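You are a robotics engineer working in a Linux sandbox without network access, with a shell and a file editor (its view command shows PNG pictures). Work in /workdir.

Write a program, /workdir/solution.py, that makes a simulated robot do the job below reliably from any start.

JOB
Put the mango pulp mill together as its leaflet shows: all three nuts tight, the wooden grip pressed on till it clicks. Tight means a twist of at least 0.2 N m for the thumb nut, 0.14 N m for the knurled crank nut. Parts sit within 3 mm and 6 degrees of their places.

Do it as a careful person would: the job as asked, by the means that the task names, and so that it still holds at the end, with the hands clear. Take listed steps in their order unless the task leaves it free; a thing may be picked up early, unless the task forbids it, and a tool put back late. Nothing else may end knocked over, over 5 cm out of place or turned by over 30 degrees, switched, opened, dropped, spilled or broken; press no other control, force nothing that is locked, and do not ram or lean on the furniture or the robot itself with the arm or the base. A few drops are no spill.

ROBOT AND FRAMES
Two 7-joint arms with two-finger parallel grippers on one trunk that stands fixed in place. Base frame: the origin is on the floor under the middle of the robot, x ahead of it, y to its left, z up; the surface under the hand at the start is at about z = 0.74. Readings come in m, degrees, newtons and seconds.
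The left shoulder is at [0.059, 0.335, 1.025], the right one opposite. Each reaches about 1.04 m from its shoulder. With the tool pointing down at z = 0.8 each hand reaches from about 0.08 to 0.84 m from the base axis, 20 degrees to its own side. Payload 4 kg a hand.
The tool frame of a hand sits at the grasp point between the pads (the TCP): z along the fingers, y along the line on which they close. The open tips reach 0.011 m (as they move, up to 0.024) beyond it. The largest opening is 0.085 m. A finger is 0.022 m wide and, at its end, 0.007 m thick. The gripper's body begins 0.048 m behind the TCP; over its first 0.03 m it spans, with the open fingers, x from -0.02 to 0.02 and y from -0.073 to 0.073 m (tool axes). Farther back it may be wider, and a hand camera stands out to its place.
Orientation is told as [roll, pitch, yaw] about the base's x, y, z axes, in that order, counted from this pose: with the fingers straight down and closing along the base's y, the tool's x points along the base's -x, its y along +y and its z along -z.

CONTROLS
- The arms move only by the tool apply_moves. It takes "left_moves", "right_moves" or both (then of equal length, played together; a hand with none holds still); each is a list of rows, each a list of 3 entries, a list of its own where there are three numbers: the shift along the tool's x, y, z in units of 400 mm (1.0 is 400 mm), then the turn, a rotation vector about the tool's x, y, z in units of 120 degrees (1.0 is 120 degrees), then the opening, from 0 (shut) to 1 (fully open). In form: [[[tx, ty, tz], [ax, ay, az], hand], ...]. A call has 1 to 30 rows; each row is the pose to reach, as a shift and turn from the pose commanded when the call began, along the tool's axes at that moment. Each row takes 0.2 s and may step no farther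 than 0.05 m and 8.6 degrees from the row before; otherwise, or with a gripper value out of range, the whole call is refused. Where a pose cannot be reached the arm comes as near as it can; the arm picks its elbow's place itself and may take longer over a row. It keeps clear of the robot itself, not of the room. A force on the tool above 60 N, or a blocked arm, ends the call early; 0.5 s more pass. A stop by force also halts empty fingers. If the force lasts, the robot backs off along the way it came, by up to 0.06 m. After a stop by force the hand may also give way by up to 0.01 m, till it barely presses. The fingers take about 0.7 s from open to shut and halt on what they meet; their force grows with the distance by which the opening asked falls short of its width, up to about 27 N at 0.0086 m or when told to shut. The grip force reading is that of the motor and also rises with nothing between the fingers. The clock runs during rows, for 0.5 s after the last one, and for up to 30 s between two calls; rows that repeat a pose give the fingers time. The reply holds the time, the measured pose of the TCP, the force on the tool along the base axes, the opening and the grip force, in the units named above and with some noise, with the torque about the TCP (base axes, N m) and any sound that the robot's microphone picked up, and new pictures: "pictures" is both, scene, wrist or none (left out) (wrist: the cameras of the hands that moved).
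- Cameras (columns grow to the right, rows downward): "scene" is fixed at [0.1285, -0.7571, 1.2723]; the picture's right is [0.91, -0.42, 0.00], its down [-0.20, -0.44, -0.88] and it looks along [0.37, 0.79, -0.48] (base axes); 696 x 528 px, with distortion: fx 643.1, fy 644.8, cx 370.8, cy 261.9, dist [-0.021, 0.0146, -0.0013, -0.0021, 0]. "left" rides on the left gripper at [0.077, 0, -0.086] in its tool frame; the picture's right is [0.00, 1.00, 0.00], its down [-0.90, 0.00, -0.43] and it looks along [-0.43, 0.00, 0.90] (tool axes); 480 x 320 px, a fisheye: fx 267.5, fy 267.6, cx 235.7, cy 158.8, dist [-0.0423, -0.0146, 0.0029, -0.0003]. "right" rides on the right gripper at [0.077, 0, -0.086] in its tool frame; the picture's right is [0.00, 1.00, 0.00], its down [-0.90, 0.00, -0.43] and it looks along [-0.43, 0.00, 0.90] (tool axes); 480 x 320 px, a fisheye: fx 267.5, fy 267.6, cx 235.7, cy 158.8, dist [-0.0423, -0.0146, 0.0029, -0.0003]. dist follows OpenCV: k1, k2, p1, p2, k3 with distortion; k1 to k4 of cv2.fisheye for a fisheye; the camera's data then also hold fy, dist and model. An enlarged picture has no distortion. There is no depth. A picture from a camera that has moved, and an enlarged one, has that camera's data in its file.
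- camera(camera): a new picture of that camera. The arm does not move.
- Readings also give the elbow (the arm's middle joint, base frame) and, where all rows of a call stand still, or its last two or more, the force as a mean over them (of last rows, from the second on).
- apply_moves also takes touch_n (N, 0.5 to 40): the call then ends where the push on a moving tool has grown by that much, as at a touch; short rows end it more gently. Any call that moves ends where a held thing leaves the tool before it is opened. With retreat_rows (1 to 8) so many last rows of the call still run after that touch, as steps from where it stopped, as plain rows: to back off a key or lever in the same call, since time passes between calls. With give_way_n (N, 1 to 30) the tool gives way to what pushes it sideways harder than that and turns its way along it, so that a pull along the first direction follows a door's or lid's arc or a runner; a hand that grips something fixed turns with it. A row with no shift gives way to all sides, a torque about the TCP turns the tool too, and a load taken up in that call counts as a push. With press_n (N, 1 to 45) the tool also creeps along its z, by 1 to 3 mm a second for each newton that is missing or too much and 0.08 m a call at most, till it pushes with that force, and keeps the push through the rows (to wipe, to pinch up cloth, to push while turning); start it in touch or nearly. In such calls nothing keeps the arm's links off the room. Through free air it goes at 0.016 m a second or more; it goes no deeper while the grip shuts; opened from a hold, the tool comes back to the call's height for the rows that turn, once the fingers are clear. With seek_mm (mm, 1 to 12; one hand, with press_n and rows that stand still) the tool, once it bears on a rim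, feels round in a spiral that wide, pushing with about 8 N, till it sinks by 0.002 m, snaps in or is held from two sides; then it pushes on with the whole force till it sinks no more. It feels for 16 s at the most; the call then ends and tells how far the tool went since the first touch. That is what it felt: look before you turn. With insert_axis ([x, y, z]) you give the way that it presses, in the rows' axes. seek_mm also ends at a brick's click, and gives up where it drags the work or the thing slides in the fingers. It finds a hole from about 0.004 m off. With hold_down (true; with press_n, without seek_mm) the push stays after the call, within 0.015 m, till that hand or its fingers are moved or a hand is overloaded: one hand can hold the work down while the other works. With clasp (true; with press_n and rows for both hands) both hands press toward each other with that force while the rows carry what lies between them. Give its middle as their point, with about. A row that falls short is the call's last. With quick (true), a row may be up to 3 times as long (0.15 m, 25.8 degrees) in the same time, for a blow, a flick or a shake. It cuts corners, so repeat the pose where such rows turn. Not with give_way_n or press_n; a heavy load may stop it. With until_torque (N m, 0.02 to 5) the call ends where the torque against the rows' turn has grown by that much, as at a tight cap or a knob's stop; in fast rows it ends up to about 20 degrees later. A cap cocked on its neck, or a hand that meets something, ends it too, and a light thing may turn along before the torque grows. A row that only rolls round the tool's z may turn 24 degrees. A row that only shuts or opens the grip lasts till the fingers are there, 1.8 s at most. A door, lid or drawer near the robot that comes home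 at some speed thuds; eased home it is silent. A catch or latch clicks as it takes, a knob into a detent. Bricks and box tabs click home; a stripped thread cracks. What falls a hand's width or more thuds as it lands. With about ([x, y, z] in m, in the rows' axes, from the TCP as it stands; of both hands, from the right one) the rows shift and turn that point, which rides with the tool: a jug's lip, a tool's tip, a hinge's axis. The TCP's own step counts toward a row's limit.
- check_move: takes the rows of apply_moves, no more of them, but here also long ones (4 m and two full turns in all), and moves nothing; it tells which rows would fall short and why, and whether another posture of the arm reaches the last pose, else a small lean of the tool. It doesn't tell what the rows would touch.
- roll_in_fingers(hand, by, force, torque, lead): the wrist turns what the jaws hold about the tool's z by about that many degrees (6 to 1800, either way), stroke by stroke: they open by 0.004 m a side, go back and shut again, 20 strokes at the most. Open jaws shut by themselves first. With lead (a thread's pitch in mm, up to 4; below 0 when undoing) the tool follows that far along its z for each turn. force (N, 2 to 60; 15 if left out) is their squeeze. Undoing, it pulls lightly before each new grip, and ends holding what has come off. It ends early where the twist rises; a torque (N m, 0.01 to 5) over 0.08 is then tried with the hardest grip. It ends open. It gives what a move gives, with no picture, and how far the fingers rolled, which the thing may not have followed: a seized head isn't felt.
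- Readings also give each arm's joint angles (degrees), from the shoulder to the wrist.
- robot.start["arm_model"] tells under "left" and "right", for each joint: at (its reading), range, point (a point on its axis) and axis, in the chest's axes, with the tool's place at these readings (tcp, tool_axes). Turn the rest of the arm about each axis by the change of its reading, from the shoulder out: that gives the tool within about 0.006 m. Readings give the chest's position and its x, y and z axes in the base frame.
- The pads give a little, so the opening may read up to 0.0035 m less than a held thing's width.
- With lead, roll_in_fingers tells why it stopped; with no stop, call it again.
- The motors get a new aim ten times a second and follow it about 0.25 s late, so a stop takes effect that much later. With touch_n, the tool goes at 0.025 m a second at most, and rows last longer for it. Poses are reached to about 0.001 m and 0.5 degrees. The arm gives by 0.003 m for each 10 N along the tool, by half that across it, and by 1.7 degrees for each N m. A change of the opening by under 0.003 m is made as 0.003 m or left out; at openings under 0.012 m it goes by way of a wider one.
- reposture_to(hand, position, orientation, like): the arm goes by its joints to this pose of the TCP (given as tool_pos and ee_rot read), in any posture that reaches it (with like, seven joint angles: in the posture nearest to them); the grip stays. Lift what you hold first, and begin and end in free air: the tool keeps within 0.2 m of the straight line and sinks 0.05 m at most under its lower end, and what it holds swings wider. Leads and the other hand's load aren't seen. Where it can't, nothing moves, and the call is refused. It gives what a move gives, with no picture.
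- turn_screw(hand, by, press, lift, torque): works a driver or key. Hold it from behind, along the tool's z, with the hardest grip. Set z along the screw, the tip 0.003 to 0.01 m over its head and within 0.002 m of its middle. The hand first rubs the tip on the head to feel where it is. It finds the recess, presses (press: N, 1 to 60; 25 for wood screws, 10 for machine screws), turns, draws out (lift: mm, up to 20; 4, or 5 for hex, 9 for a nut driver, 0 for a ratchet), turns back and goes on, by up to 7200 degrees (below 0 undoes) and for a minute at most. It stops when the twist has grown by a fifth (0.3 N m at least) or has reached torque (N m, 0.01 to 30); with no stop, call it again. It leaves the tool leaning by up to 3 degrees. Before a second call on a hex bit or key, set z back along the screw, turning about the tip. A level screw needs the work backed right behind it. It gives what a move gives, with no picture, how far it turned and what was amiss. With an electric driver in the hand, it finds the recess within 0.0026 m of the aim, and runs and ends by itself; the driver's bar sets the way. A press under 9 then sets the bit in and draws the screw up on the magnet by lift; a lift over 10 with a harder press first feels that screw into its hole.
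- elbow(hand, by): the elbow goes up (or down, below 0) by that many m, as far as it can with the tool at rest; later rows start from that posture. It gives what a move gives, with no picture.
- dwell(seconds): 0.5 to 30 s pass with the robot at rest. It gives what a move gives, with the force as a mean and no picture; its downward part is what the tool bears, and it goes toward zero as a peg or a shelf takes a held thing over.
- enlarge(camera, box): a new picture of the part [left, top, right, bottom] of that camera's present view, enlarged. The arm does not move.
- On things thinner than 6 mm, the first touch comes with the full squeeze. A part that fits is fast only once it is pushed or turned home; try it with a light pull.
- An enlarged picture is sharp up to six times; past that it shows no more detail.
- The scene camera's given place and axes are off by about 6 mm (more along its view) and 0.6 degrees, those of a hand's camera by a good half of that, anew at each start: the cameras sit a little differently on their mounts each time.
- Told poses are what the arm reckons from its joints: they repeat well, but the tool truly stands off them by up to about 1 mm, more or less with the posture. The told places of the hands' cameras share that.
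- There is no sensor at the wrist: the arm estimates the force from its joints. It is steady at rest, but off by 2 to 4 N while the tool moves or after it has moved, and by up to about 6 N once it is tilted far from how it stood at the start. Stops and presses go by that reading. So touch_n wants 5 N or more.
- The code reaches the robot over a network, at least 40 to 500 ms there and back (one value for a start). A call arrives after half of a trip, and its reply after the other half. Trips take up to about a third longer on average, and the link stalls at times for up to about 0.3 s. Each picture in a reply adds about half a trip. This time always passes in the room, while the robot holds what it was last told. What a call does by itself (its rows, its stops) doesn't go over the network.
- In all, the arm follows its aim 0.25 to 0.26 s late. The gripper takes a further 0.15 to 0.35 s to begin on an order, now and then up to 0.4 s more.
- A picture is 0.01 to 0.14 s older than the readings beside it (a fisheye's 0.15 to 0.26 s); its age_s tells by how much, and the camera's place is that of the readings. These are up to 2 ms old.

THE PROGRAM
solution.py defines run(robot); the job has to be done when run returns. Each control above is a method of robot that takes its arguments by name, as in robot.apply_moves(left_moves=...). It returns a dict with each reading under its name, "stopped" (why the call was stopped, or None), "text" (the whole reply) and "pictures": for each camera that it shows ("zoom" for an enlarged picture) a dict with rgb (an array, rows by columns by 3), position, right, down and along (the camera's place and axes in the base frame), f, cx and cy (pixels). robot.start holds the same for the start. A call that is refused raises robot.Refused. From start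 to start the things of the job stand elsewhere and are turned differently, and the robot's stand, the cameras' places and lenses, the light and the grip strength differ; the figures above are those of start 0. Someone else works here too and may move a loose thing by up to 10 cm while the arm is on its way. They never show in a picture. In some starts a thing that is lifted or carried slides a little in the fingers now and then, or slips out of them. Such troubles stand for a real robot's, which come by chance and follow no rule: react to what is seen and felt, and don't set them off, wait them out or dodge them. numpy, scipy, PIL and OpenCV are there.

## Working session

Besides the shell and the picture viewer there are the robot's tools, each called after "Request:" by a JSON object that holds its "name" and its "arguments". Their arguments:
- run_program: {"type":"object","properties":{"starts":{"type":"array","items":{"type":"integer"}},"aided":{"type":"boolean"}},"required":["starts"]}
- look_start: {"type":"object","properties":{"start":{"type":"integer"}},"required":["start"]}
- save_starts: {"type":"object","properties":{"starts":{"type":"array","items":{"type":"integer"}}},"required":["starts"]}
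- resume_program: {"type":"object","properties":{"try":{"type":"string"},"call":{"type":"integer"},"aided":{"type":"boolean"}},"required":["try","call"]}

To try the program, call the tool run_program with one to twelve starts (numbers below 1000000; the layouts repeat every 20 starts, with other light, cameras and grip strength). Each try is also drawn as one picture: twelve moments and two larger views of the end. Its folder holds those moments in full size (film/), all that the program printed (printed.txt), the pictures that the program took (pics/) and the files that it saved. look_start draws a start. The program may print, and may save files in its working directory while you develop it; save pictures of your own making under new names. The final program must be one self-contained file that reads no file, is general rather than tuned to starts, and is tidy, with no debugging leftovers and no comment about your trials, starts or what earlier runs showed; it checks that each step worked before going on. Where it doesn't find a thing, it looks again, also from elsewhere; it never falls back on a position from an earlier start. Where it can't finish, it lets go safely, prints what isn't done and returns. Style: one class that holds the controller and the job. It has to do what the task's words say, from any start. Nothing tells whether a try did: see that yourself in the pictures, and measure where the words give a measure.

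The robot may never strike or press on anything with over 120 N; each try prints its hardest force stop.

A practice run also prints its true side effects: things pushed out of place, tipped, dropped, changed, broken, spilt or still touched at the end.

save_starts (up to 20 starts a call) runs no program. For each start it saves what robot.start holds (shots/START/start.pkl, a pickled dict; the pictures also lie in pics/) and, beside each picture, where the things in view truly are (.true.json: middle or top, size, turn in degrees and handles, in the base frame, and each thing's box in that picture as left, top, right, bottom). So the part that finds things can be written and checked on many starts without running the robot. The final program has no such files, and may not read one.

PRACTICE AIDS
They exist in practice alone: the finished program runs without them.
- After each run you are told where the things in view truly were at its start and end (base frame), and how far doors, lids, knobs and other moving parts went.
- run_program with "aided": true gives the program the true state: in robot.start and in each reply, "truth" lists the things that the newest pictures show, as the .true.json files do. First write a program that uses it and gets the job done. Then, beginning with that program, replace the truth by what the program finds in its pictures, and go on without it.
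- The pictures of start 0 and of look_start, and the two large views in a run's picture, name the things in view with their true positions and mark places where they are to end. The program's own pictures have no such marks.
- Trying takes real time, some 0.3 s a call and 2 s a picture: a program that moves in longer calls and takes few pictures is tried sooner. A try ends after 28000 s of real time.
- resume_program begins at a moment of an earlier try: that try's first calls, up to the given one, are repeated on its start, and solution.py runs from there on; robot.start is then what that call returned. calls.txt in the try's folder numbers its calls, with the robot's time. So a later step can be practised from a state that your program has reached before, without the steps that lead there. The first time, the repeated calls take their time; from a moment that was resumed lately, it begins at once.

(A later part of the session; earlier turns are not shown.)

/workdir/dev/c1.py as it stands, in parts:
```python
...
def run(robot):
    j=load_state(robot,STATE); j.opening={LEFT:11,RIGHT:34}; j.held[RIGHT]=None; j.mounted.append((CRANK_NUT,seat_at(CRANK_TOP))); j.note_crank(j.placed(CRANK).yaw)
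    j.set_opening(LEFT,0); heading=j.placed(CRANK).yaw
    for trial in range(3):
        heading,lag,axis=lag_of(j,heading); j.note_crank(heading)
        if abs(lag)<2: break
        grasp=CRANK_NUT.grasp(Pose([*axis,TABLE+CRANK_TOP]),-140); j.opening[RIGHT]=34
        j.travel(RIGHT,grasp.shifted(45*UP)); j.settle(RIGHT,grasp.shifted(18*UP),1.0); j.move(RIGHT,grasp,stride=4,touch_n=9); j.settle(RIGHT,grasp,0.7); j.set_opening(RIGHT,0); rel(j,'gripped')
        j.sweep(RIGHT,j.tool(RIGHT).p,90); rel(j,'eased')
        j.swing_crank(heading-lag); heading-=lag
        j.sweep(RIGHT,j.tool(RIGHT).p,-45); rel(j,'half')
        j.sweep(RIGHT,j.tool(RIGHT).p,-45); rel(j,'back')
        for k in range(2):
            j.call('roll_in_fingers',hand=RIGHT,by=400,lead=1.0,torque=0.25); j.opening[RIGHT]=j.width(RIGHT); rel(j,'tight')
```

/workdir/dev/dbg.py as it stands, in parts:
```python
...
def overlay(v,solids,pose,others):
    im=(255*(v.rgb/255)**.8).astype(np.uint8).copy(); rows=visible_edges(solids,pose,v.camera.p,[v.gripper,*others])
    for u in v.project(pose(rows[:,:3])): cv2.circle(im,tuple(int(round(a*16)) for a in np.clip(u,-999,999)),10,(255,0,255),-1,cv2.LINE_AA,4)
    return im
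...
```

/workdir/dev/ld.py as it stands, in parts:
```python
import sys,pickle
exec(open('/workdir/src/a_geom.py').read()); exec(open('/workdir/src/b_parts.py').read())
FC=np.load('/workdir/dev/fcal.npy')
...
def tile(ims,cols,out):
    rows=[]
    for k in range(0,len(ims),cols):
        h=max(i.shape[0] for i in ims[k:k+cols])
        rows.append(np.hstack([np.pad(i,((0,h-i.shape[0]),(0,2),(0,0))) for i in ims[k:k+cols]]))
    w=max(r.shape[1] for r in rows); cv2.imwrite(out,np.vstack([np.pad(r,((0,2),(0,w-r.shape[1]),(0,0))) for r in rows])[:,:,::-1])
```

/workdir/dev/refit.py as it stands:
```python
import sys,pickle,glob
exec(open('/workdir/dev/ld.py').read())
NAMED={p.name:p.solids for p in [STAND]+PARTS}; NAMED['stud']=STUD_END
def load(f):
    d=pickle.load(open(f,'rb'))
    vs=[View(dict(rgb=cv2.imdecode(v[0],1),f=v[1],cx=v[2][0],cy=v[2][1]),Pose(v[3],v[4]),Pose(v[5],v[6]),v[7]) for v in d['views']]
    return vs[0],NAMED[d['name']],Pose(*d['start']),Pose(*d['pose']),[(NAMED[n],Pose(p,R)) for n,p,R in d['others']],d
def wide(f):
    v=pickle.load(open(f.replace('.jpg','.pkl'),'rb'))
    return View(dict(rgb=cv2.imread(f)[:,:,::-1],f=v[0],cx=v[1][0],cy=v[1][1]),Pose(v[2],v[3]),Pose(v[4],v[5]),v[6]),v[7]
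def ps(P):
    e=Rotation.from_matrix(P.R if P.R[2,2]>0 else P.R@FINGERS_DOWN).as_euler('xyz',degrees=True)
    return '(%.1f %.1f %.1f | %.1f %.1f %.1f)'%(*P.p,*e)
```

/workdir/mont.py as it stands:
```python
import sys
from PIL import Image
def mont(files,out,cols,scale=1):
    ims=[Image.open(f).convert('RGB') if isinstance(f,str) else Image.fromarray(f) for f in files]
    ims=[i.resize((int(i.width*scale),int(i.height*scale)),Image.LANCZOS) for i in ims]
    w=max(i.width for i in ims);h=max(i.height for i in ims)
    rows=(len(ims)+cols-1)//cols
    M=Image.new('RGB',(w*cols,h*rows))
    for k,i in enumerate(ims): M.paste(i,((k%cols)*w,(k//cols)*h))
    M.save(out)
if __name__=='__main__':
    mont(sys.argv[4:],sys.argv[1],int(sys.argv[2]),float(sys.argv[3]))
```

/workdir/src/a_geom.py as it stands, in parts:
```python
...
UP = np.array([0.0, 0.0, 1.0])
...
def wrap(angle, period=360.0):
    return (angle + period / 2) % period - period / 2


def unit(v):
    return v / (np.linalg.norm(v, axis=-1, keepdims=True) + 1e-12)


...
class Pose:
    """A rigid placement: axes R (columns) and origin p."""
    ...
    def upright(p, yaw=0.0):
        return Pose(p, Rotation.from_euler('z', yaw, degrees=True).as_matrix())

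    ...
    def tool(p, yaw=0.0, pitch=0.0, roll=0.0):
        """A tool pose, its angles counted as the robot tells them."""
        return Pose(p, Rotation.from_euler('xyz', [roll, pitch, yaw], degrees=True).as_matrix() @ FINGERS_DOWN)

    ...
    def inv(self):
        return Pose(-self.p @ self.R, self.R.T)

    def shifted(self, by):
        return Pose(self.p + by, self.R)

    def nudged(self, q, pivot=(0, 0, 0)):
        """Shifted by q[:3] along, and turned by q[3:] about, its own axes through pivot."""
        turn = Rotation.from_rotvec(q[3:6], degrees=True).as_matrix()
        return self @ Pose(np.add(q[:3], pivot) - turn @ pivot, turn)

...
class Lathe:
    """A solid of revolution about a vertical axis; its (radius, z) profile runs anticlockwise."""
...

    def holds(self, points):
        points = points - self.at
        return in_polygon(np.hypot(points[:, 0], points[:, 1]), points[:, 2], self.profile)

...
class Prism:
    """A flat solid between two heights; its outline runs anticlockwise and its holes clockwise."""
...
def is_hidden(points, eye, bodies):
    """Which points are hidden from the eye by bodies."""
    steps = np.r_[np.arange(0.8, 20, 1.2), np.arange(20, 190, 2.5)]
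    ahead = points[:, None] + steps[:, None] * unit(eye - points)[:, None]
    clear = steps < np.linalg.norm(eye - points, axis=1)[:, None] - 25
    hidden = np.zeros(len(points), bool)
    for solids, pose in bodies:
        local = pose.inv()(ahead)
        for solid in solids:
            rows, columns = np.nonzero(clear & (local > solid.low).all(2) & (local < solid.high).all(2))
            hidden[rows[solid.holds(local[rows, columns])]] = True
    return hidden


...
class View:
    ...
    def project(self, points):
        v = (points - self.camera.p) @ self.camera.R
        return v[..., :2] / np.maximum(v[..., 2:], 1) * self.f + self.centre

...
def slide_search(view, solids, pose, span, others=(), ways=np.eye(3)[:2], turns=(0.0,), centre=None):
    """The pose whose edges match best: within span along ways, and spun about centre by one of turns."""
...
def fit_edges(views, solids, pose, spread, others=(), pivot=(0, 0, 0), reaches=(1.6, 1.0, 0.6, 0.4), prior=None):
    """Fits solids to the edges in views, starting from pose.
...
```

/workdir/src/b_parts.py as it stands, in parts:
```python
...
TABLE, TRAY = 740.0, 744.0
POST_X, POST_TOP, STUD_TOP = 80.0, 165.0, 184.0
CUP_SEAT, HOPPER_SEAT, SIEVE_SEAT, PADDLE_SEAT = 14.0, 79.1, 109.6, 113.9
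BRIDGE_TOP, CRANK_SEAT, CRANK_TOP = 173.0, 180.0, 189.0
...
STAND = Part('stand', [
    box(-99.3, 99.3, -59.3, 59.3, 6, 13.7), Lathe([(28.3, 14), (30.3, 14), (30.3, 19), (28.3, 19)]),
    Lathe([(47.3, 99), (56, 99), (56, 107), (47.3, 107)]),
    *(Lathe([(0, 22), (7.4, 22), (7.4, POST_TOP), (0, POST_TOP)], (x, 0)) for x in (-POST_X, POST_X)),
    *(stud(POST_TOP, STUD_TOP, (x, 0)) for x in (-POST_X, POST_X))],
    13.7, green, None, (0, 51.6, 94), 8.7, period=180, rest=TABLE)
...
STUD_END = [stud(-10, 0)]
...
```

View /workdir/v/a.png

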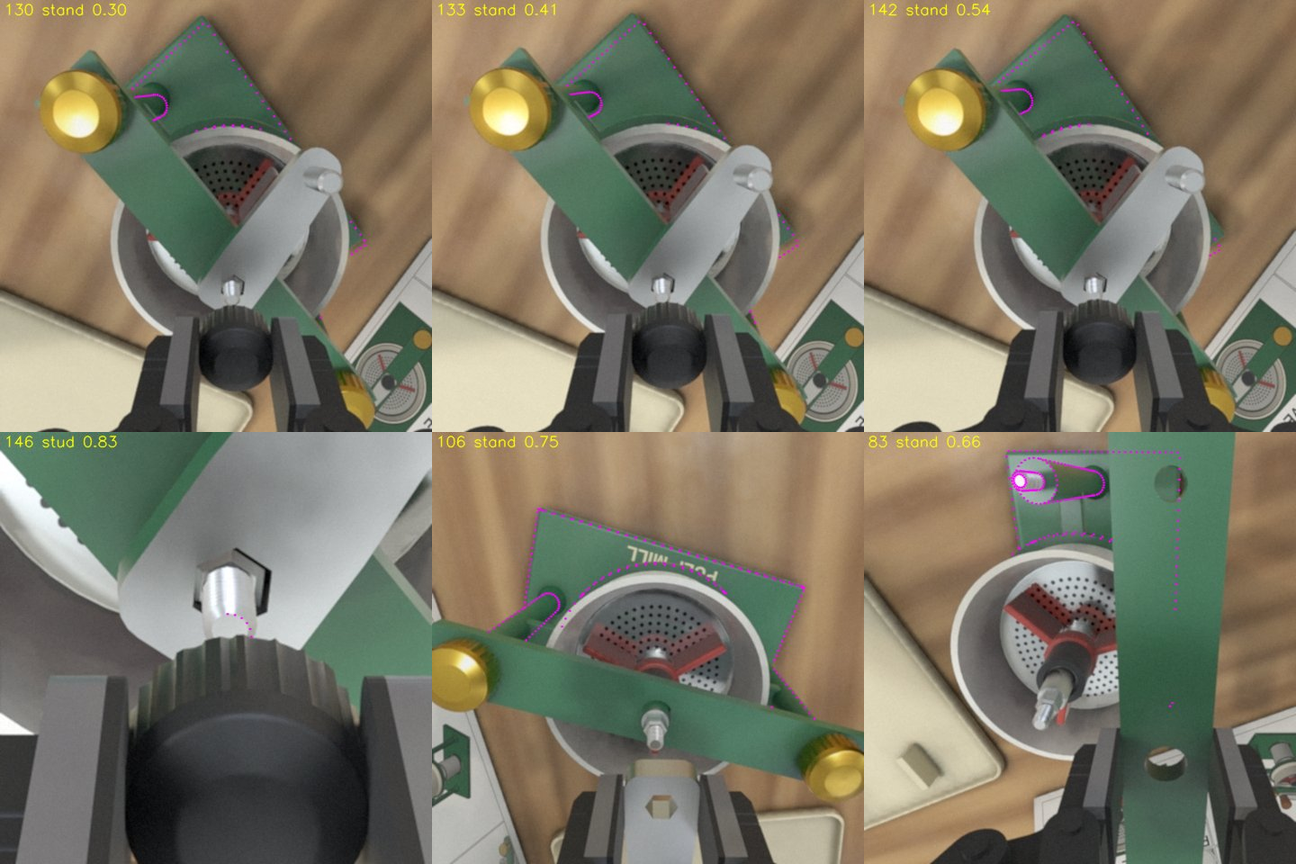

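```bash
cd /workdir; mkdir -p old/v27; cp src/*.py old/v27/
python3 - <<'E'
import re
s=open('src/a_geom.py').read()
s=s.replace('''    def holds(self, points):
        points = points - self.at
''','''    def shifted(self, by):
        return Lathe(self.profile + (0, by[2]), (self.at + by)[:2])

    def holds(self, points):
        points = points - self.at
''')
s=s.replace('''    def holds(self, points):
        return np.logical_xor''','''    def shifted(self, by):
        outline, *holes = (loop + by[:2] for loop in self.loops)
        return Prism(outline, self.low[2] + by[2], self.high[2] + by[2], holes)

    def holds(self, points):
        return np.logical_xor''')
open('src/a_geom.py','w').write(s)
E
cat > dev/comp.py <<'E'
exec(open('/workdir/dev/refit.py').read())
from multiprocessing import Pool
import re
SEATS={'hopper':HOPPER_SEAT,'bridge':POST_TOP,'thumb nut':BRIDGE_TOP}
def work(f):
    d=pickle.load(open(f,'rb'))
    if d['name']!='stand' or not d['truth']: return None
    names=[n for n,_,_ in d['others']]
    if 'hopper' not in names: return None
    T=[t for t in d['truth'] if t['name']=='pulp mill stand']
    if not T: return None
    v,sol,start,pose,_,d=load(f)
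    tr=Pose.upright((*(np.array(T[0]['centre'][:2])*1e3),TABLE),pose.yaw+wrap(T[0]['yaw']-pose.yaw,180))
    held=[n for n,p,R in d['others'] if n!='stud' and np.linalg.norm(p-v.tool.p)<45 and p[2]>925]
    oth=[(n,Pose(p,R)) for n,p,R in d['others'] if n!='stud']
    rng=np.random.default_rng(int(re.findall(r'\d+',f)[-1])); s0=tr.nudged([*rng.normal(0,.7,2),0,0,0,rng.normal(0,.4)])
    out=[]
    for use in ((),('hopper','bridge','thumb nut'),('bridge','thumb nut')):
        solids=list(STAND.solids); others=[]; nm=0
        for n,P in oth:
            l=tr.inv()@P
            if n in use and abs(l.p[2]-SEATS[n])<2: solids+=[s.shifted(np.array([np.round(l.p[0]/80)*80,0,SEATS[n]])) for s in NAMED[n]]
            else: others.append((NAMED[n],P))
        p=slide_search(v,solids,s0,4,others); fit=fit_edges([v],solids,p,[3,3,0,0,0,2],others)
        e=max(np.linalg.norm(fit.pose(q)-tr(q)) for q in ([80,0,0],[-80,0,0]))
        out.append((np.linalg.norm(fit.pose.p-tr.p),abs(wrap(fit.pose.yaw-tr.yaw)),e,fit.support,fit.count))
    return f,len(oth),out
if __name__=='__main__':
    fs=sorted(glob.glob('/workdir/runs/027_*/fit*.pkl'))
    with Pool(8) as P: R=[r for r in P.map(work,fs) if r]
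    pickle.dump(R,open('/tmp/comp.pkl','wb'))
    for k in sorted({r[1] for r in R}):
        A=np.array([r[2] for r in R if r[1]==k]); print(k,len(A))
        for m in range(3): print('   ',m,'mean',A[:,m].mean(0).round(2),'max',A[:,m,:3].max(0).round(2),'minsup',A[:,m,3].min().round(2))
E
nproc; time OMP_NUM_THREADS=1 python3 dev/comp.py
```

```text
2
2 12
    0 mean [7.1000e-01 2.2000e-01 9.5000e-01 8.0000e-01 4.3092e+02] max [1.5  0.53 1.61] minsup 0.72
    1 mean [7.1000e-01 2.2000e-01 9.5000e-01 8.0000e-01 4.3092e+02] max [1.5  0.53 1.61] minsup 0.72
    2 mean [7.1000e-01 2.2000e-01 9.5000e-01 8.0000e-01 4.3092e+02] max [1.5  0.53 1.61] minsup 0.72
3 12
    0 mean [5.7000e-01 2.3000e-01 8.5000e-01 8.1000e-01 2.5275e+02] max [1.03 0.55 1.43] minsup 0.72
    1 mean [5.5000e-01 3.3000e-01 9.5000e-01 7.8000e-01 3.9592e+02] max [1.05 0.7  1.38] minsup 0.67
    2 mean [5.7000e-01 2.3000e-01 8.5000e-01 8.1000e-01 2.5275e+02] max [1.03 0.55 1.43] minsup 0.72
4 12
    0 mean [6.9000e-01 2.5000e-01 9.6000e-01 8.5000e-01 3.6317e+02] max [1.29 0.56 1.49] minsup 0.71
    1 mean [6.9000e-01 2.7000e-01 9.8000e-01 8.4000e-01 5.1842e+02] max [1.04 0.51 1.48] minsup 0.71
    2 mean [6.9000e-01 2.5000e-01 9.6000e-01 8.5000e-01 3.6317e+02] max [1.29 0.56 1.49] minsup 0.71
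5 12
    0 mean [  1.1    0.37   1.56   0.79 294.83] max [3.09 1.08 3.93] minsup 0.46
    1 mean [6.8000e-01 2.1000e-01 9.5000e-01 8.1000e-01 4.4825e+02] max [1.41 0.66 1.56] minsup 0.72
    2 mean [  1.1    0.37   1.56   0.79 294.83] max [3.09 1.08 3.93] minsup 0.46
6 13
    0 mean [  1.32   0.5    1.96   0.65 226.08] max [2.78 1.4  4.72] minsup 0.53
    1 mean [  0.72   0.36   1.11   0.71 332.23] max [1.18 1.12 2.19] minsup 0.62
    2 mean [  1.32   0.5    1.96   0.65 226.08] max [2.78 1.4  4.72] minsup 0.53
7 22
    0 mean [  1.28   0.42   1.75   0.68 270.95] max [3.66 1.28 5.44] minsup 0.36
    1 mean [7.9000e-01 2.7000e-01 1.0500e+00 6.5000e-01 5.3632e+02] max [1.51 1.2  2.42] minsup 0.3
    2 mean [9.70e-01 2.50e-01 1.19e+00 6.50e-01 3.94e+02] max [2.4  0.76 2.76] minsup 0.36
8 12
    0 mean [  1.02   0.32   1.38   0.8  274.58] max [2.71 0.73 2.78] minsup 0.66
    1 mean [6.3000e-01 2.8000e-01 9.4000e-01 7.7000e-01 4.8483e+02] max [1.29 0.54 1.48] minsup 0.64
    2 mean [8.1000e-01 3.3000e-01 1.1800e+00 7.7000e-01 3.7892e+02] max [1.38 0.95 2.42] minsup 0.66
9 12
    0 mean [  1.51   0.23   1.73   0.75 177.92] max [3.87 0.51 3.89] minsup 0.41
    1 mean [7.5000e-01 2.5000e-01 1.0300e+00 7.5000e-01 5.3717e+02] max [1.33 0.91 2.37] minsup 0.6
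    2 mean [6.7000e-01 2.5000e-01 9.6000e-01 7.5000e-01 4.1917e+02] max [1.22 0.51 1.71] minsup 0.63
10 46
    0 mean [ 1.79  0.34  2.07  0.73 90.43] max [5.24 1.39 5.67] minsup 0.33
    1 mean [6.3000e-01 2.3000e-01 8.8000e-01 7.7000e-01 4.4411e+02] max [1.26 0.88 2.36] minsup 0.65
    2 mean [7.5000e-01 2.8000e-01 1.0500e+00 7.4000e-01 3.1491e+02] max [3.09 0.7  3.93] minsup 0.5
11 11
    0 mean [ 1.94  0.28  2.28  0.82 63.64] max [3.34 0.53 3.95] minsup 0.7
    1 mean [8.7000e-01 3.1000e-01 1.2500e+00 7.9000e-01 4.3909e+02] max [1.54 0.59 1.67] minsup 0.69
    2 mean [7.0000e-01 2.8000e-01 1.0300e+00 7.6000e-01 3.0073e+02] max [1.34 0.6  1.45] minsup 0.69
real	3m20.028s
user	6m21.122s
sys	0m8.373s
```

```bash
cd /workdir; python3 - <<'E'
import pickle,numpy as np
np.set_printoptions(suppress=True,linewidth=200)
R=pickle.load(open('/tmp/comp.pkl','rb'))
for f,k,o in R:
    if o[1][3]<0.62 or o[1][2]>1.7: print(f[14:],k,np.round(o,2).tolist())
E
grep -n "MOUNT\|FIT.* stand\|END\|FIND_STAND\|LOWER\|LEAVE" runs/027_start8/log.txt | sed -n 20,50p | cut -c1-150
```

```text
027_start11/fit078.pkl 7 [[1.64, 0.26, 1.8, 0.85, 79.0], [1.05, 1.2, 2.42, 0.68, 316.0], [1.02, 0.76, 1.77, 0.71, 180.0]]
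027_start11/fit094.pkl 9 [[3.87, 0.15, 3.89, 0.41, 195.0], [0.97, 0.1, 1.11, 0.6, 577.0], [0.38, 0.51, 1.1, 0.63, 460.0]]
027_start14/fit085.pkl 7 [[1.86, 0.89, 2.91, 0.37, 428.0], [0.75, 0.05, 0.77, 0.42, 733.0], [0.72, 0.03, 0.74, 0.49, 525.0]]
027_start14/fit087.pkl 7 [[0.8, 0.11, 0.84, 0.45, 559.0], [0.86, 0.04, 0.88, 0.41, 894.0], [0.88, 0.02, 0.89, 0.49, 719.0]]
027_start14/fit089.pkl 7 [[0.56, 0.27, 0.86, 0.43, 257.0], [0.65, 0.13, 0.68, 0.35, 670.0], [0.54, 0.32, 0.78, 0.38, 410.0]]
027_start14/fit090.pkl 7 [[1.91, 0.54, 2.17, 0.36, 487.0], [1.07, 0.04, 1.09, 0.3, 777.0], [1.26, 0.02, 1.26, 0.36, 595.0]]
027_start17/fit094.pkl 7 [[1.29, 0.67, 2.21, 0.87, 353.0], [1.3, 0.62, 2.14, 0.7, 603.0], [1.52, 0.48, 2.17, 0.76, 515.0]]
027_start17/fit130.pkl 10 [[1.44, 0.41, 1.9, 0.81, 70.0], [1.25, 0.37, 1.77, 0.75, 448.0], [1.26, 0.51, 1.88, 0.8, 307.0]]
027_start4/fit080.pkl 7 [[3.21, 0.06, 3.26, 0.76, 80.0], [1.51, 0.39, 1.95, 0.68, 306.0], [1.76, 0.14, 1.85, 0.63, 177.0]]
027_start7/fit081.pkl 6 [[1.71, 0.13, 1.85, 0.7, 230.0], [1.13, 0.55, 1.76, 0.75, 351.0], [1.71, 0.13, 1.85, 0.7, 230.0]]
027_start8/fit084.pkl 6 [[1.26, 0.4, 1.81, 0.73, 229.0], [0.67, 1.12, 2.19, 0.73, 332.0], [1.26, 0.4, 1.81, 0.73, 229.0]]
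027_start8/fit091.pkl 7 [[0.44, 0.15, 0.58, 0.76, 75.0], [1.13, 0.12, 1.29, 0.61, 326.0], [0.49, 0.23, 0.6, 0.79, 179.0]]
027_start8/fit107.pkl 9 [[3.28, 0.51, 3.54, 0.61, 88.0], [1.33, 0.91, 2.37, 0.7, 419.0], [0.73, 0.38, 0.9, 0.68, 300.0]]
027_start8/fit123.pkl 10 [[0.68, 0.55, 1.3, 0.73, 37.0], [1.22, 0.88, 2.36, 0.69, 348.0], [0.23, 0.45, 0.85, 0.67, 215.0]]
177:  FIT43 stand (419.6 67.9 740.0 | 0.0 0.0 108.3) d [0.03, -0.19, 0.0] sup 0.92 n 270
186:LOWER left
188:  END True [-0.78, 0.51, -0.76]
189:LEAVE paddle
198:MOUNT_SLEEVE
244:  FIT72 stand (419.5 67.5 740.0 | 0.0 0.0 108.3) d [-0.1, -0.33, 0.0] sup 0.84 n 244
254:LOWER right
258:  END True [0.36, 0.46, -1.04]
259:LEAVE sleeve
268:MOUNT_BRIDGE
282:  FIT80 stand (418.6 67.2 740.0 | 0.0 0.0 107.4) d [-0.94, -0.39, 0.0] sup 0.68 n 227
294:LOWER right
299:  END False [-1.16, 1.16, 9.66]
303:  FIT84 stand (419.0 67.5 740.0 | 0.0 0.0 107.7) d [0.45, 0.36, 0.0] sup 0.73 n 229
313:LOWER right
318:  END True [1.16, 1.22, -0.51]
319:LEAVE bridge
328:MOUNT_THUMB_NUT
343:  FIT91 stand (420.1 68.4 740.0 | 0.0 0.0 108.2) d [-0.45, 0.16, 0.0] sup 0.78 n 73
355:LOWER right
357:  END True [0.3, -0.32, -0.02]
367:LEAVE thumb nut
376:MOUNT_THUMB_NUT
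392:  FIT99 stand (419.8 68.9 740.0 | 0.0 0.0 108.7) d [0.66, 0.48, 0.0] sup 0.84 n 258
408:LOWER right
410:  END True [0.31, -1.34, -0.41]
422:LEAVE thumb nut
431:MOUNT_CRANK
448:  FIT107 stand (418.3 70.7 740.0 | 0.0 0.0 108.4) d [0.25, 0.02, 0.0] sup 0.62 n 87
461:LOWER right
463:  END True [0.53, 0.04, 0.06]
```

```bash
cd /workdir; python3 mont.py v/a.png 3 0.9 runs/027_start14/fit085.jpg runs/027_start14/fit087.jpg runs/027_start14/fit089.jpg runs/027_start14/fit090.jpg runs/027_start8/fit080.jpg runs/027_start8/fit084.jpg; grep -n "MOUNT\|FIT.* stand\|END\|FIND_STAND\|LOWER\|LEAVE\|TRUE pulp mill" runs/027_start14/log.txt | sed -n 28,60p | cut -c1-150
```

```text
177:MOUNT_SLEEVE
229:  FIT68 stand (421.1 -22.6 740.0 | 0.0 0.0 163.4) d [0.24, 0.11, 0.0] sup 0.73 n 252
240:LOWER right
244:  END True [-0.13, 0.53, 0.38]
245:LEAVE sleeve
250:  TRUE pulp mill stand [0.421, -0.023, 0.832] yaw 163.0 tilt 0 [0.74, 0.924]
254:MOUNT_BRIDGE
269:  FIT76 stand (420.6 -23.6 740.0 | 0.0 0.0 162.6) d [-0.44, -1.04, 0.0] sup 0.59 n 223
280:LOWER right
282:  END True [0.07, 0.22, -0.21]
283:LEAVE bridge
288:  TRUE pulp mill stand [0.421, -0.023, 0.832] yaw 163.0 tilt 0 [0.74, 0.924]
292:MOUNT_THUMB_NUT
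307:  FIT83 stand (423.4 -23.9 740.0 | 0.0 0.0 162.0) d [0.9, -0.3, 0.0] sup 0.49 n 189
308:FIND_STAND right
312:  FIT84 stand (421.5 -18.8 740.0 | 0.0 0.0 166.2) d [-0.27, -0.43, 0.0] sup 0.46 n 203
313:  FIT85 stand (325.3 -26.2 740.0 | 0.0 0.0 -107.9) d [-0.0, -0.37, 0.0] sup 0.24 n 221
314:  FIT86 stand (482.0 16.5 740.0 | 0.0 0.0 172.9) d [0.53, 0.26, 0.0] sup 0.16 n 453
315:  FIT87 stand (370.2 39.3 740.0 | 0.0 0.0 88.6) d [0.85, 0.62, 0.0] sup 0.25 n 379
318:  FIT88 stand (473.2 2.7 740.0 | 0.0 0.0 73.5) d [0.46, -0.5, 0.0] sup 0.42 n 285
319:  FIT89 stand (448.4 -70.4 740.0 | 0.0 0.0 77.6) d [0.49, 0.06, 0.0] sup 0.34 n 208
322:  FIT90 stand (378.0 17.9 740.0 | 0.0 0.0 71.3) d [0.11, 0.79, 0.0] sup 0.23 n 239
325:  FIT91 stand (420.4 -22.6 740.0 | 0.0 0.0 163.4) d [0.17, -0.41, 0.0] sup 0.74 n 168
326:  FIT92 stand (420.4 -22.7 740.0 | 0.0 0.0 163.3) d [-0.04, -0.1, 0.0] sup 0.76 n 212
329:  FIT93 stand (420.6 -22.5 740.0 | 0.0 0.0 163.5) d [0.2, 0.21, 0.0] sup 0.74 n 177
340:LOWER right
343:  END True [-0.03, 0.14, -1.12]
355:LEAVE thumb nut
359:  TRUE pulp mill stand [0.421, -0.023, 0.832] yaw 163.0 tilt 0 [0.74, 0.924]
364:MOUNT_THUMB_NUT
379:  FIT101 stand (420.6 -21.9 740.0 | 0.0 0.0 163.3) d [-0.03, -0.28, 0.0] sup 0.77 n 301
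395:LOWER right
397:  END True [0.57, -0.94, 0.09]
```

View /workdir/v/a.png

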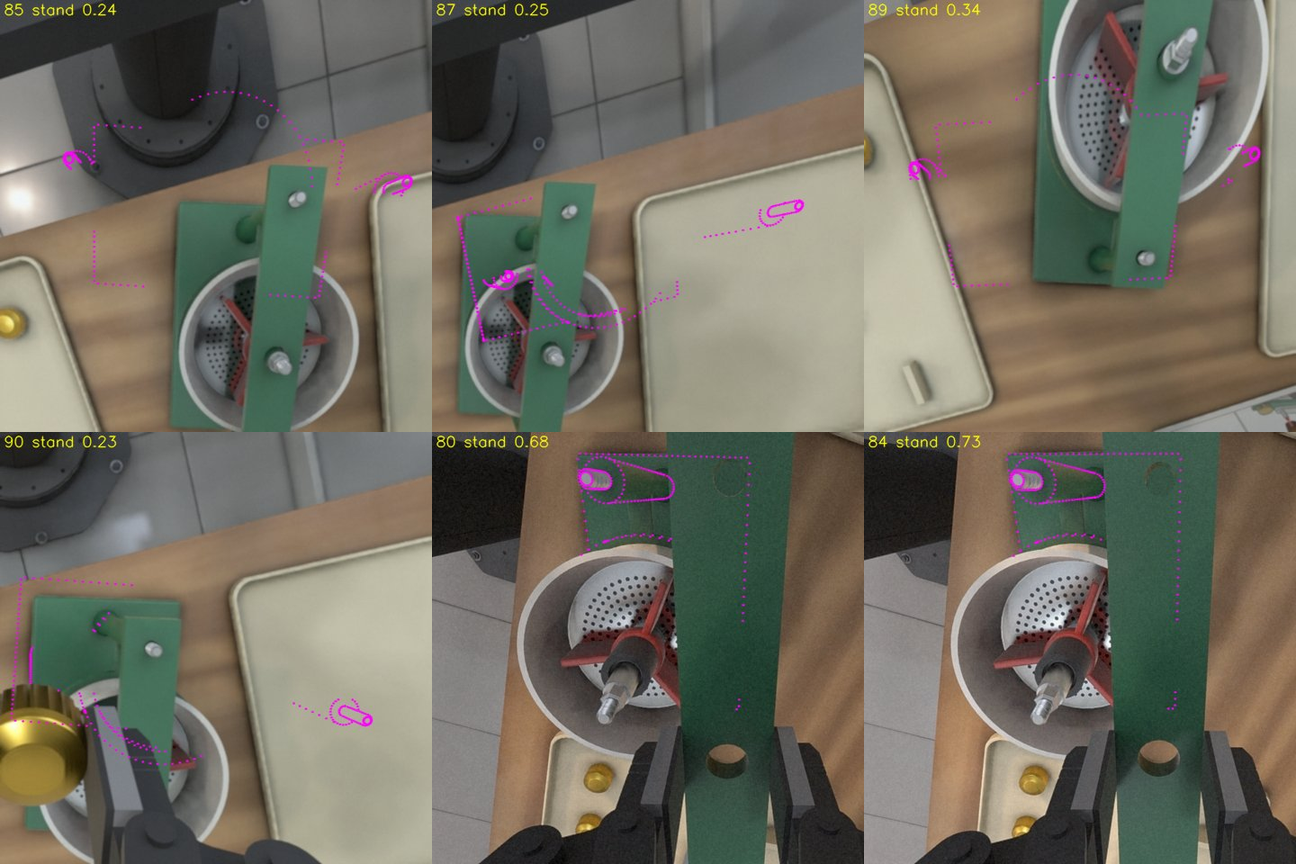

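```bash
cd /workdir; python3 - <<'E'
s=open('src/a_geom.py').read()
old=s[s.index("    steps = np.r_[np.arange(0.8, 20, 1.2)"):s.index("    hidden = np.zeros(len(points), bool)")]
new='''    distance = np.linalg.norm(eye - points, axis=1)
    steps = np.r_[np.arange(0.8, 20, 1.2), np.arange(20, 120, 2.5), np.arange(120, distance.max(initial=0), 4.5)]
    ahead = points[:, None] + steps[:, None] * unit(eye - points)[:, None]
    clear = steps < distance[:, None] - 25
'''
s=s.replace(old,new)
open('src/a_geom.py','w').write(s)
s=open('dev/comp.py').read()
s=s.replace("for use in ((),('hopper','bridge','thumb nut'),('bridge','thumb nut')):","if np.linalg.norm(pose.p-tr.p)>8: return None\n    for use in ((),('hopper','bridge','thumb nut')):").replace("range(3)","range(2)").replace("Pool(8)","Pool(2)").replace("    fs=sorted","    np.set_printoptions(suppress=True)\n    fs=sorted")
s=s.replace("fit.support,fit.count))","fit.support,fit.count,*((fit.pose.p-tr.p)@v.tool.R)[:2],wrap(fit.pose.yaw-tr.yaw)))")
open('dev/comp.py','w').write(s)
E
time OMP_NUM_THREADS=1 python3 dev/comp.py
```

```text
2 12
    0 mean [  0.64   0.24   0.89   0.79 434.92  -0.17   0.19   0.12] max [1.07 0.52 1.47] minsup 0.73
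    1 mean [  0.64   0.24   0.89   0.79 434.92  -0.17   0.19   0.12] max [1.07 0.52 1.47] minsup 0.73
3 12
    0 mean [  0.62   0.26   0.93   0.81 253.17  -0.03   0.02   0.05] max [1.28 0.55 1.77] minsup 0.73
    1 mean [  0.54   0.33   0.94   0.78 396.42  -0.14   0.27   0.2 ] max [1.05 0.7  1.38] minsup 0.69
4 12
    0 mean [  0.78   0.34   1.16   0.83 363.33  -0.25   0.04   0.12] max [1.52 1.01 2.92] minsup 0.56
    1 mean [  0.69   0.27   0.98   0.84 518.58  -0.07   0.05   0.04] max [1.04 0.51 1.47] minsup 0.72
5 12
    0 mean [  1.08   0.35   1.51   0.79 295.42   0.29  -0.22  -0.2 ] max [3.09 1.08 3.93] minsup 0.46
    1 mean [  0.68   0.21   0.95   0.81 449.08   0.11  -0.05  -0.05] max [1.41 0.67 1.56] minsup 0.72
6 13
    0 mean [  1.31   0.48   1.93   0.78 183.     0.08  -0.26  -0.11] max [2.81 1.41 4.77] minsup 0.65
    1 mean [  0.72   0.36   1.11   0.8  289.15   0.1   -0.01  -0.02] max [1.19 1.13 2.2 ] minsup 0.67
7 16
    0 mean [  1.26   0.35   1.67   0.77 195.31   0.71  -0.02  -0.11] max [3.2  1.12 3.41] minsup 0.66
    1 mean [  0.8    0.34   1.18   0.72 476.38   0.27  -0.07   0.12] max [1.51 1.21 2.43] minsup 0.61
8 12
    0 mean [  1.13   0.24   1.39   0.8  274.5    0.64   0.14   0.1 ] max [2.71 0.67 2.78] minsup 0.65
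    1 mean [  0.63   0.27   0.92   0.78 483.58   0.29   0.04  -0.07] max [1.28 0.61 1.59] minsup 0.64
9 12
    0 mean [  1.51   0.23   1.73   0.74 178.67  -0.9    0.57  -0.05] max [3.87 0.47 3.89] minsup 0.4
    1 mean [  0.76   0.25   1.05   0.76 537.5    0.     0.05   0.03] max [1.33 0.91 2.37] minsup 0.6
10 46
    0 mean [ 1.81  0.36  2.12  0.73 92.15 -0.29  0.49 -0.13] max [5.38 1.38 5.82] minsup 0.32
    1 mean [  0.63   0.23   0.87   0.77 445.85   0.26  -0.07  -0.05] max [1.26 0.81 2.24] minsup 0.66
11 11
    0 mean [ 1.97  0.31  2.34  0.83 64.18 -0.25 -0.03  0.04] max [3.34 0.53 3.95] minsup 0.71
    1 mean [  0.87   0.31   1.25   0.78 440.45   0.09   0.05  -0.02] max [1.56 0.58 1.72] minsup 0.69
real	3m19.018s
user	5m51.440s
sys	0m4.820s
```

```bash
cd /workdir; python3 dev/aimstats.py 027 | cut -c1-150; cat > /tmp/sv.py <<'E'
exec(open('/workdir/dev/refit.py').read())
ims=[]
for f in sorted(glob.glob('/workdir/runs/027_*/fit*.pkl')):
    d=pickle.load(open(f,'rb'))
    if d['name']!='stud': continue
    v,sol,start,pose,others,d=load(f)
    others=[o for o in others if o[0] is not STUD_END]
    im=overlay(v,[(sol,pose)],k=3,others=others); u=(v.project(pose.p-2*UP)*3).astype(int)
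    c=np.ascontiguousarray(np.pad(im,((150,150),(150,150),(0,0)))[u[1]+30:u[1]+270,u[0]+50:u[0]+250]); cv2.putText(c,f[22:-4],(2,14),0,.45,(255,255,0),1); ims.append(c)
tile(ims[:28],7,'/workdir/v/a.png')
E
python3 /tmp/sv.py
```

```text
start1 thumb held err [-0.4 -0.3] stud err [-0.5  0.4] net [-0.   0.7] end [0.1 0.3] 
start1 thumb held err [ 0.3 -0.5] stud err [-1.5  0.5] net [-1.8  1. ] end [ 0.5 -0.4] 
start11 thumb held err [0.7 0. ] stud err [-1.4 -0.2] net [-2.1 -0.3] end [ 1.2 -0.4] 
start11 thumb held err [0.  0.2] stud err [-1.6  0.2] net [-1.6  0. ] end [1.3 0.2] 
start11 knurl held err [0.  0.2] stud err [-0.8  0.9] net [-0.8  0.7] end [ 0.3 -1.5] SEEK
start12 thumb held err [0.7 0.5] stud err [-0.5  0.3] net [-1.3 -0.2] end [ 0.4 -0.2] 
start12 thumb held err [0.2 0.2] stud err [-0.2  0.6] net [-0.5  0.4] end [ 0.8 -0.4] 
start12 knurl held err [ 0.7 -0.4] stud err [-0.1  1.7] net [-0.8  2.1] end [ 0.1 -0.2] 
start13 thumb held err [ 0.3 -0.3] stud err [-0.4  0.9] net [-0.7  1.2] end [0.4 0.1] 
start13 thumb held err [-0.   0.6] stud err [-0.4 -0.3] net [-0.4 -0.9] end [0.3 0.1] 
start13 knurl held err [0.1 0. ] stud err [0.2 1.4] net [0.1 1.3] end [ 0.1 -0.1] 
start14 thumb held err [0.9 0. ] stud err [-1.5 -0.3] net [-2.4 -0.3] end [-0.1  0. ] 
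start14 thumb held err [0.9 0.2] stud err [-1.1  0.6] net [-2.   0.5] end [1.1 0. ] 
start14 knurl held err [0.1 0.1] stud err [0.9 0.9] net [0.8 0.8] end [ 0.7 -0.5] 
start15 thumb held err [-0.5  0.3] stud err [-1.5  1. ] net [-1.   0.7] end [ 0.8 -0.3] 
start15 thumb held err [ 0.5 -0.1] stud err [0.1 0.9] net [-0.5  1. ] end [ 0.3 -0.3] 
start15 knurl held err [-0.4 -0.3] stud err [-0.4 -0.1] net [0.  0.2] end [0.5 0.5] 
start17 thumb held err [0.8 0.2] stud err [-1.5  0.6] net [-2.3  0.4] end [ 2.  -0.1] SEEK
start17 thumb held err [0.6 0. ] stud err [-1.3 -0.1] net [-1.9 -0.1] end [1.7 0.5] SEEK
start17 knurl held err [ 0.3 -0.1] stud err [0.7 0.3] net [0.4 0.3] end [0.4 0.2] 
start4 thumb held err [-0.7 -0.3] stud err [-1.6  0.5] net [-0.9  0.7] end [ 1.2 -0.4] 
start4 thumb held err [-0.8 -0.4] stud err [-1.6  0.4] net [-0.9  0.7] end [ 0.9 -0.5] 
start4 knurl held err [-0.7 -0.4] stud err [-1.  -0.3] net [-0.3  0.1] end [ 2.7 -1.2] SEEK
start5 thumb held err [ 0.2 -0.4] stud err [-0.3  0.1] net [-0.5  0.5] end [ 0.5 -0.1] 
start5 thumb held err [0.4 0.2] stud err [-0.5  0.3] net [-0.9  0.1] end [ 0.6 -0.4] 
start5 knurl held err [ 0.4 -0.2] stud err [-0.5  0.2] net [-0.9  0.4] end [0.2 0.4] 
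start6 thumb held err [-0.4 -0.6] stud err [-0.9 -0.6] net [-0.5 -0.1] end [0.7 0. ] 
start6 thumb held err [ 0.7 -0.4] stud err [-0.9 -0.4] net [-1.6  0. ] end [ 1.5 -0.5] SEEK
start6 knurl held err [-0.  -0.4] stud err [-0.7  0. ] net [-0.6  0.5] end [-0.2 -0.3] 
start7 thumb held err [ 0.6 -0.2] stud err [-0.1  0.3] net [-0.6  0.5] end [0.2 0.2] 
start7 thumb held err [ 0.3 -0.2] stud err [-0.   0.6] net [-0.4  0.8] end [ 0.6 -0.3] 
start7 knurl held err [-0.  -0.2] stud err [-0.3  0.9] net [-0.3  1.1] end [ 0.1 -0.3] 
start8 thumb held err [-0.1 -0.4] stud err [-0.5 -0.6] net [-0.4 -0.2] end [0.4 0.1] 
start8 thumb held err [ 0.7 -0.5] stud err [-1.1 -0.2] net [-1.9  0.4] end [ 1.3 -0.4] 
start8 knurl held err [-0.1 -0. ] stud err [-0.7 -0.8] net [-0.5 -0.7] end [0.7 0.5] 
[ 0.25 -0.08 -0.87  0.23 -1.12  0.31] [0.51 0.33 0.57 0.47 0.71 0.51]
[ 0.03 -0.16 -0.23  0.45 -0.26  0.61] [0.36 0.22 0.58 0.71 0.52 0.69]
```

View /workdir/v/a.png

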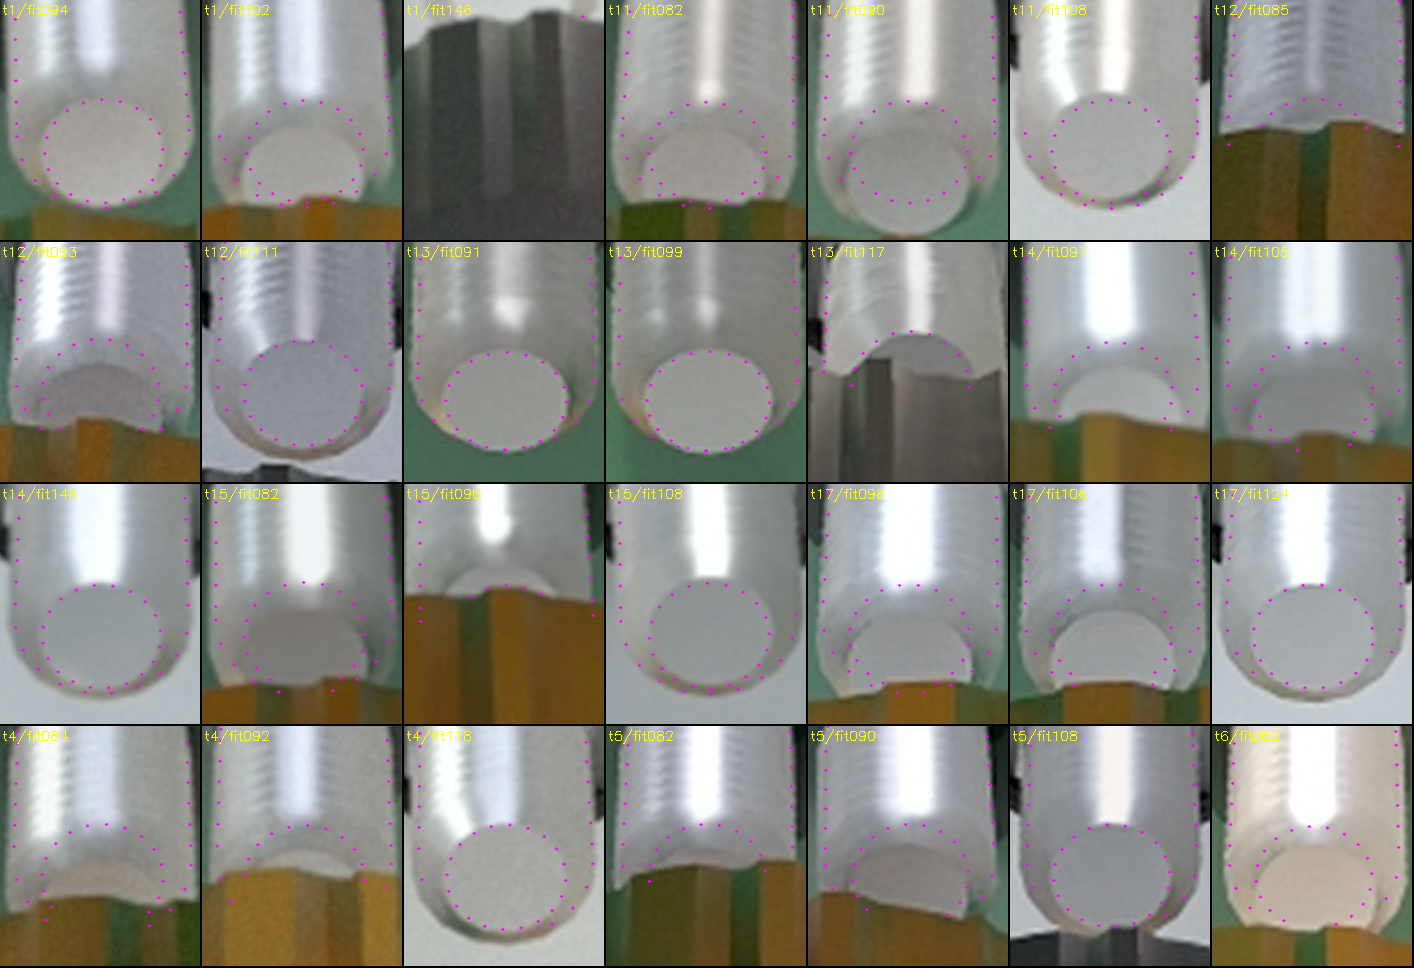

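```bash
cd /workdir; cat > /tmp/sv2.py <<'E'
exec(open('/workdir/dev/refit.py').read())
ims=[]
M=[Lathe([(0,-10),(3.0,-10),(3.0,-1.6),(1.95,0),(0,0)])]
for f in ['1/fit094','13/fit091','13/fit099','11/fit090','12/fit111','4/fit118','17/fit098','14/fit097']:
    v,sol,start,pose,others,d=load(f'/workdir/runs/027_start{f}.pkl')
    others=[o for o in others if o[0] is not STUD_END]
    p=slide_search(v,M,pose,2.5,others); fit=fit_edges([v],M,p,[1.5,1.5,0,0,0,0],others)
    im=overlay(v,[(M,fit.pose)],k=4,others=others,gam=1.6); u=(v.project(pose.p-2*UP)*4).astype(int)
    c=np.ascontiguousarray(np.pad(im,((250,250),(250,250),(0,0)))[u[1]:u[1]+420,u[0]+80:u[0]+420]); cv2.putText(c,f+' %.2f %d'%(fit.support,fit.count),(2,14),0,.45,(255,255,0),1); ims.append(c)
tile(ims,4,'/workdir/v/a.png')
E
python3 /tmp/sv2.py
```

```text
(no output)
```

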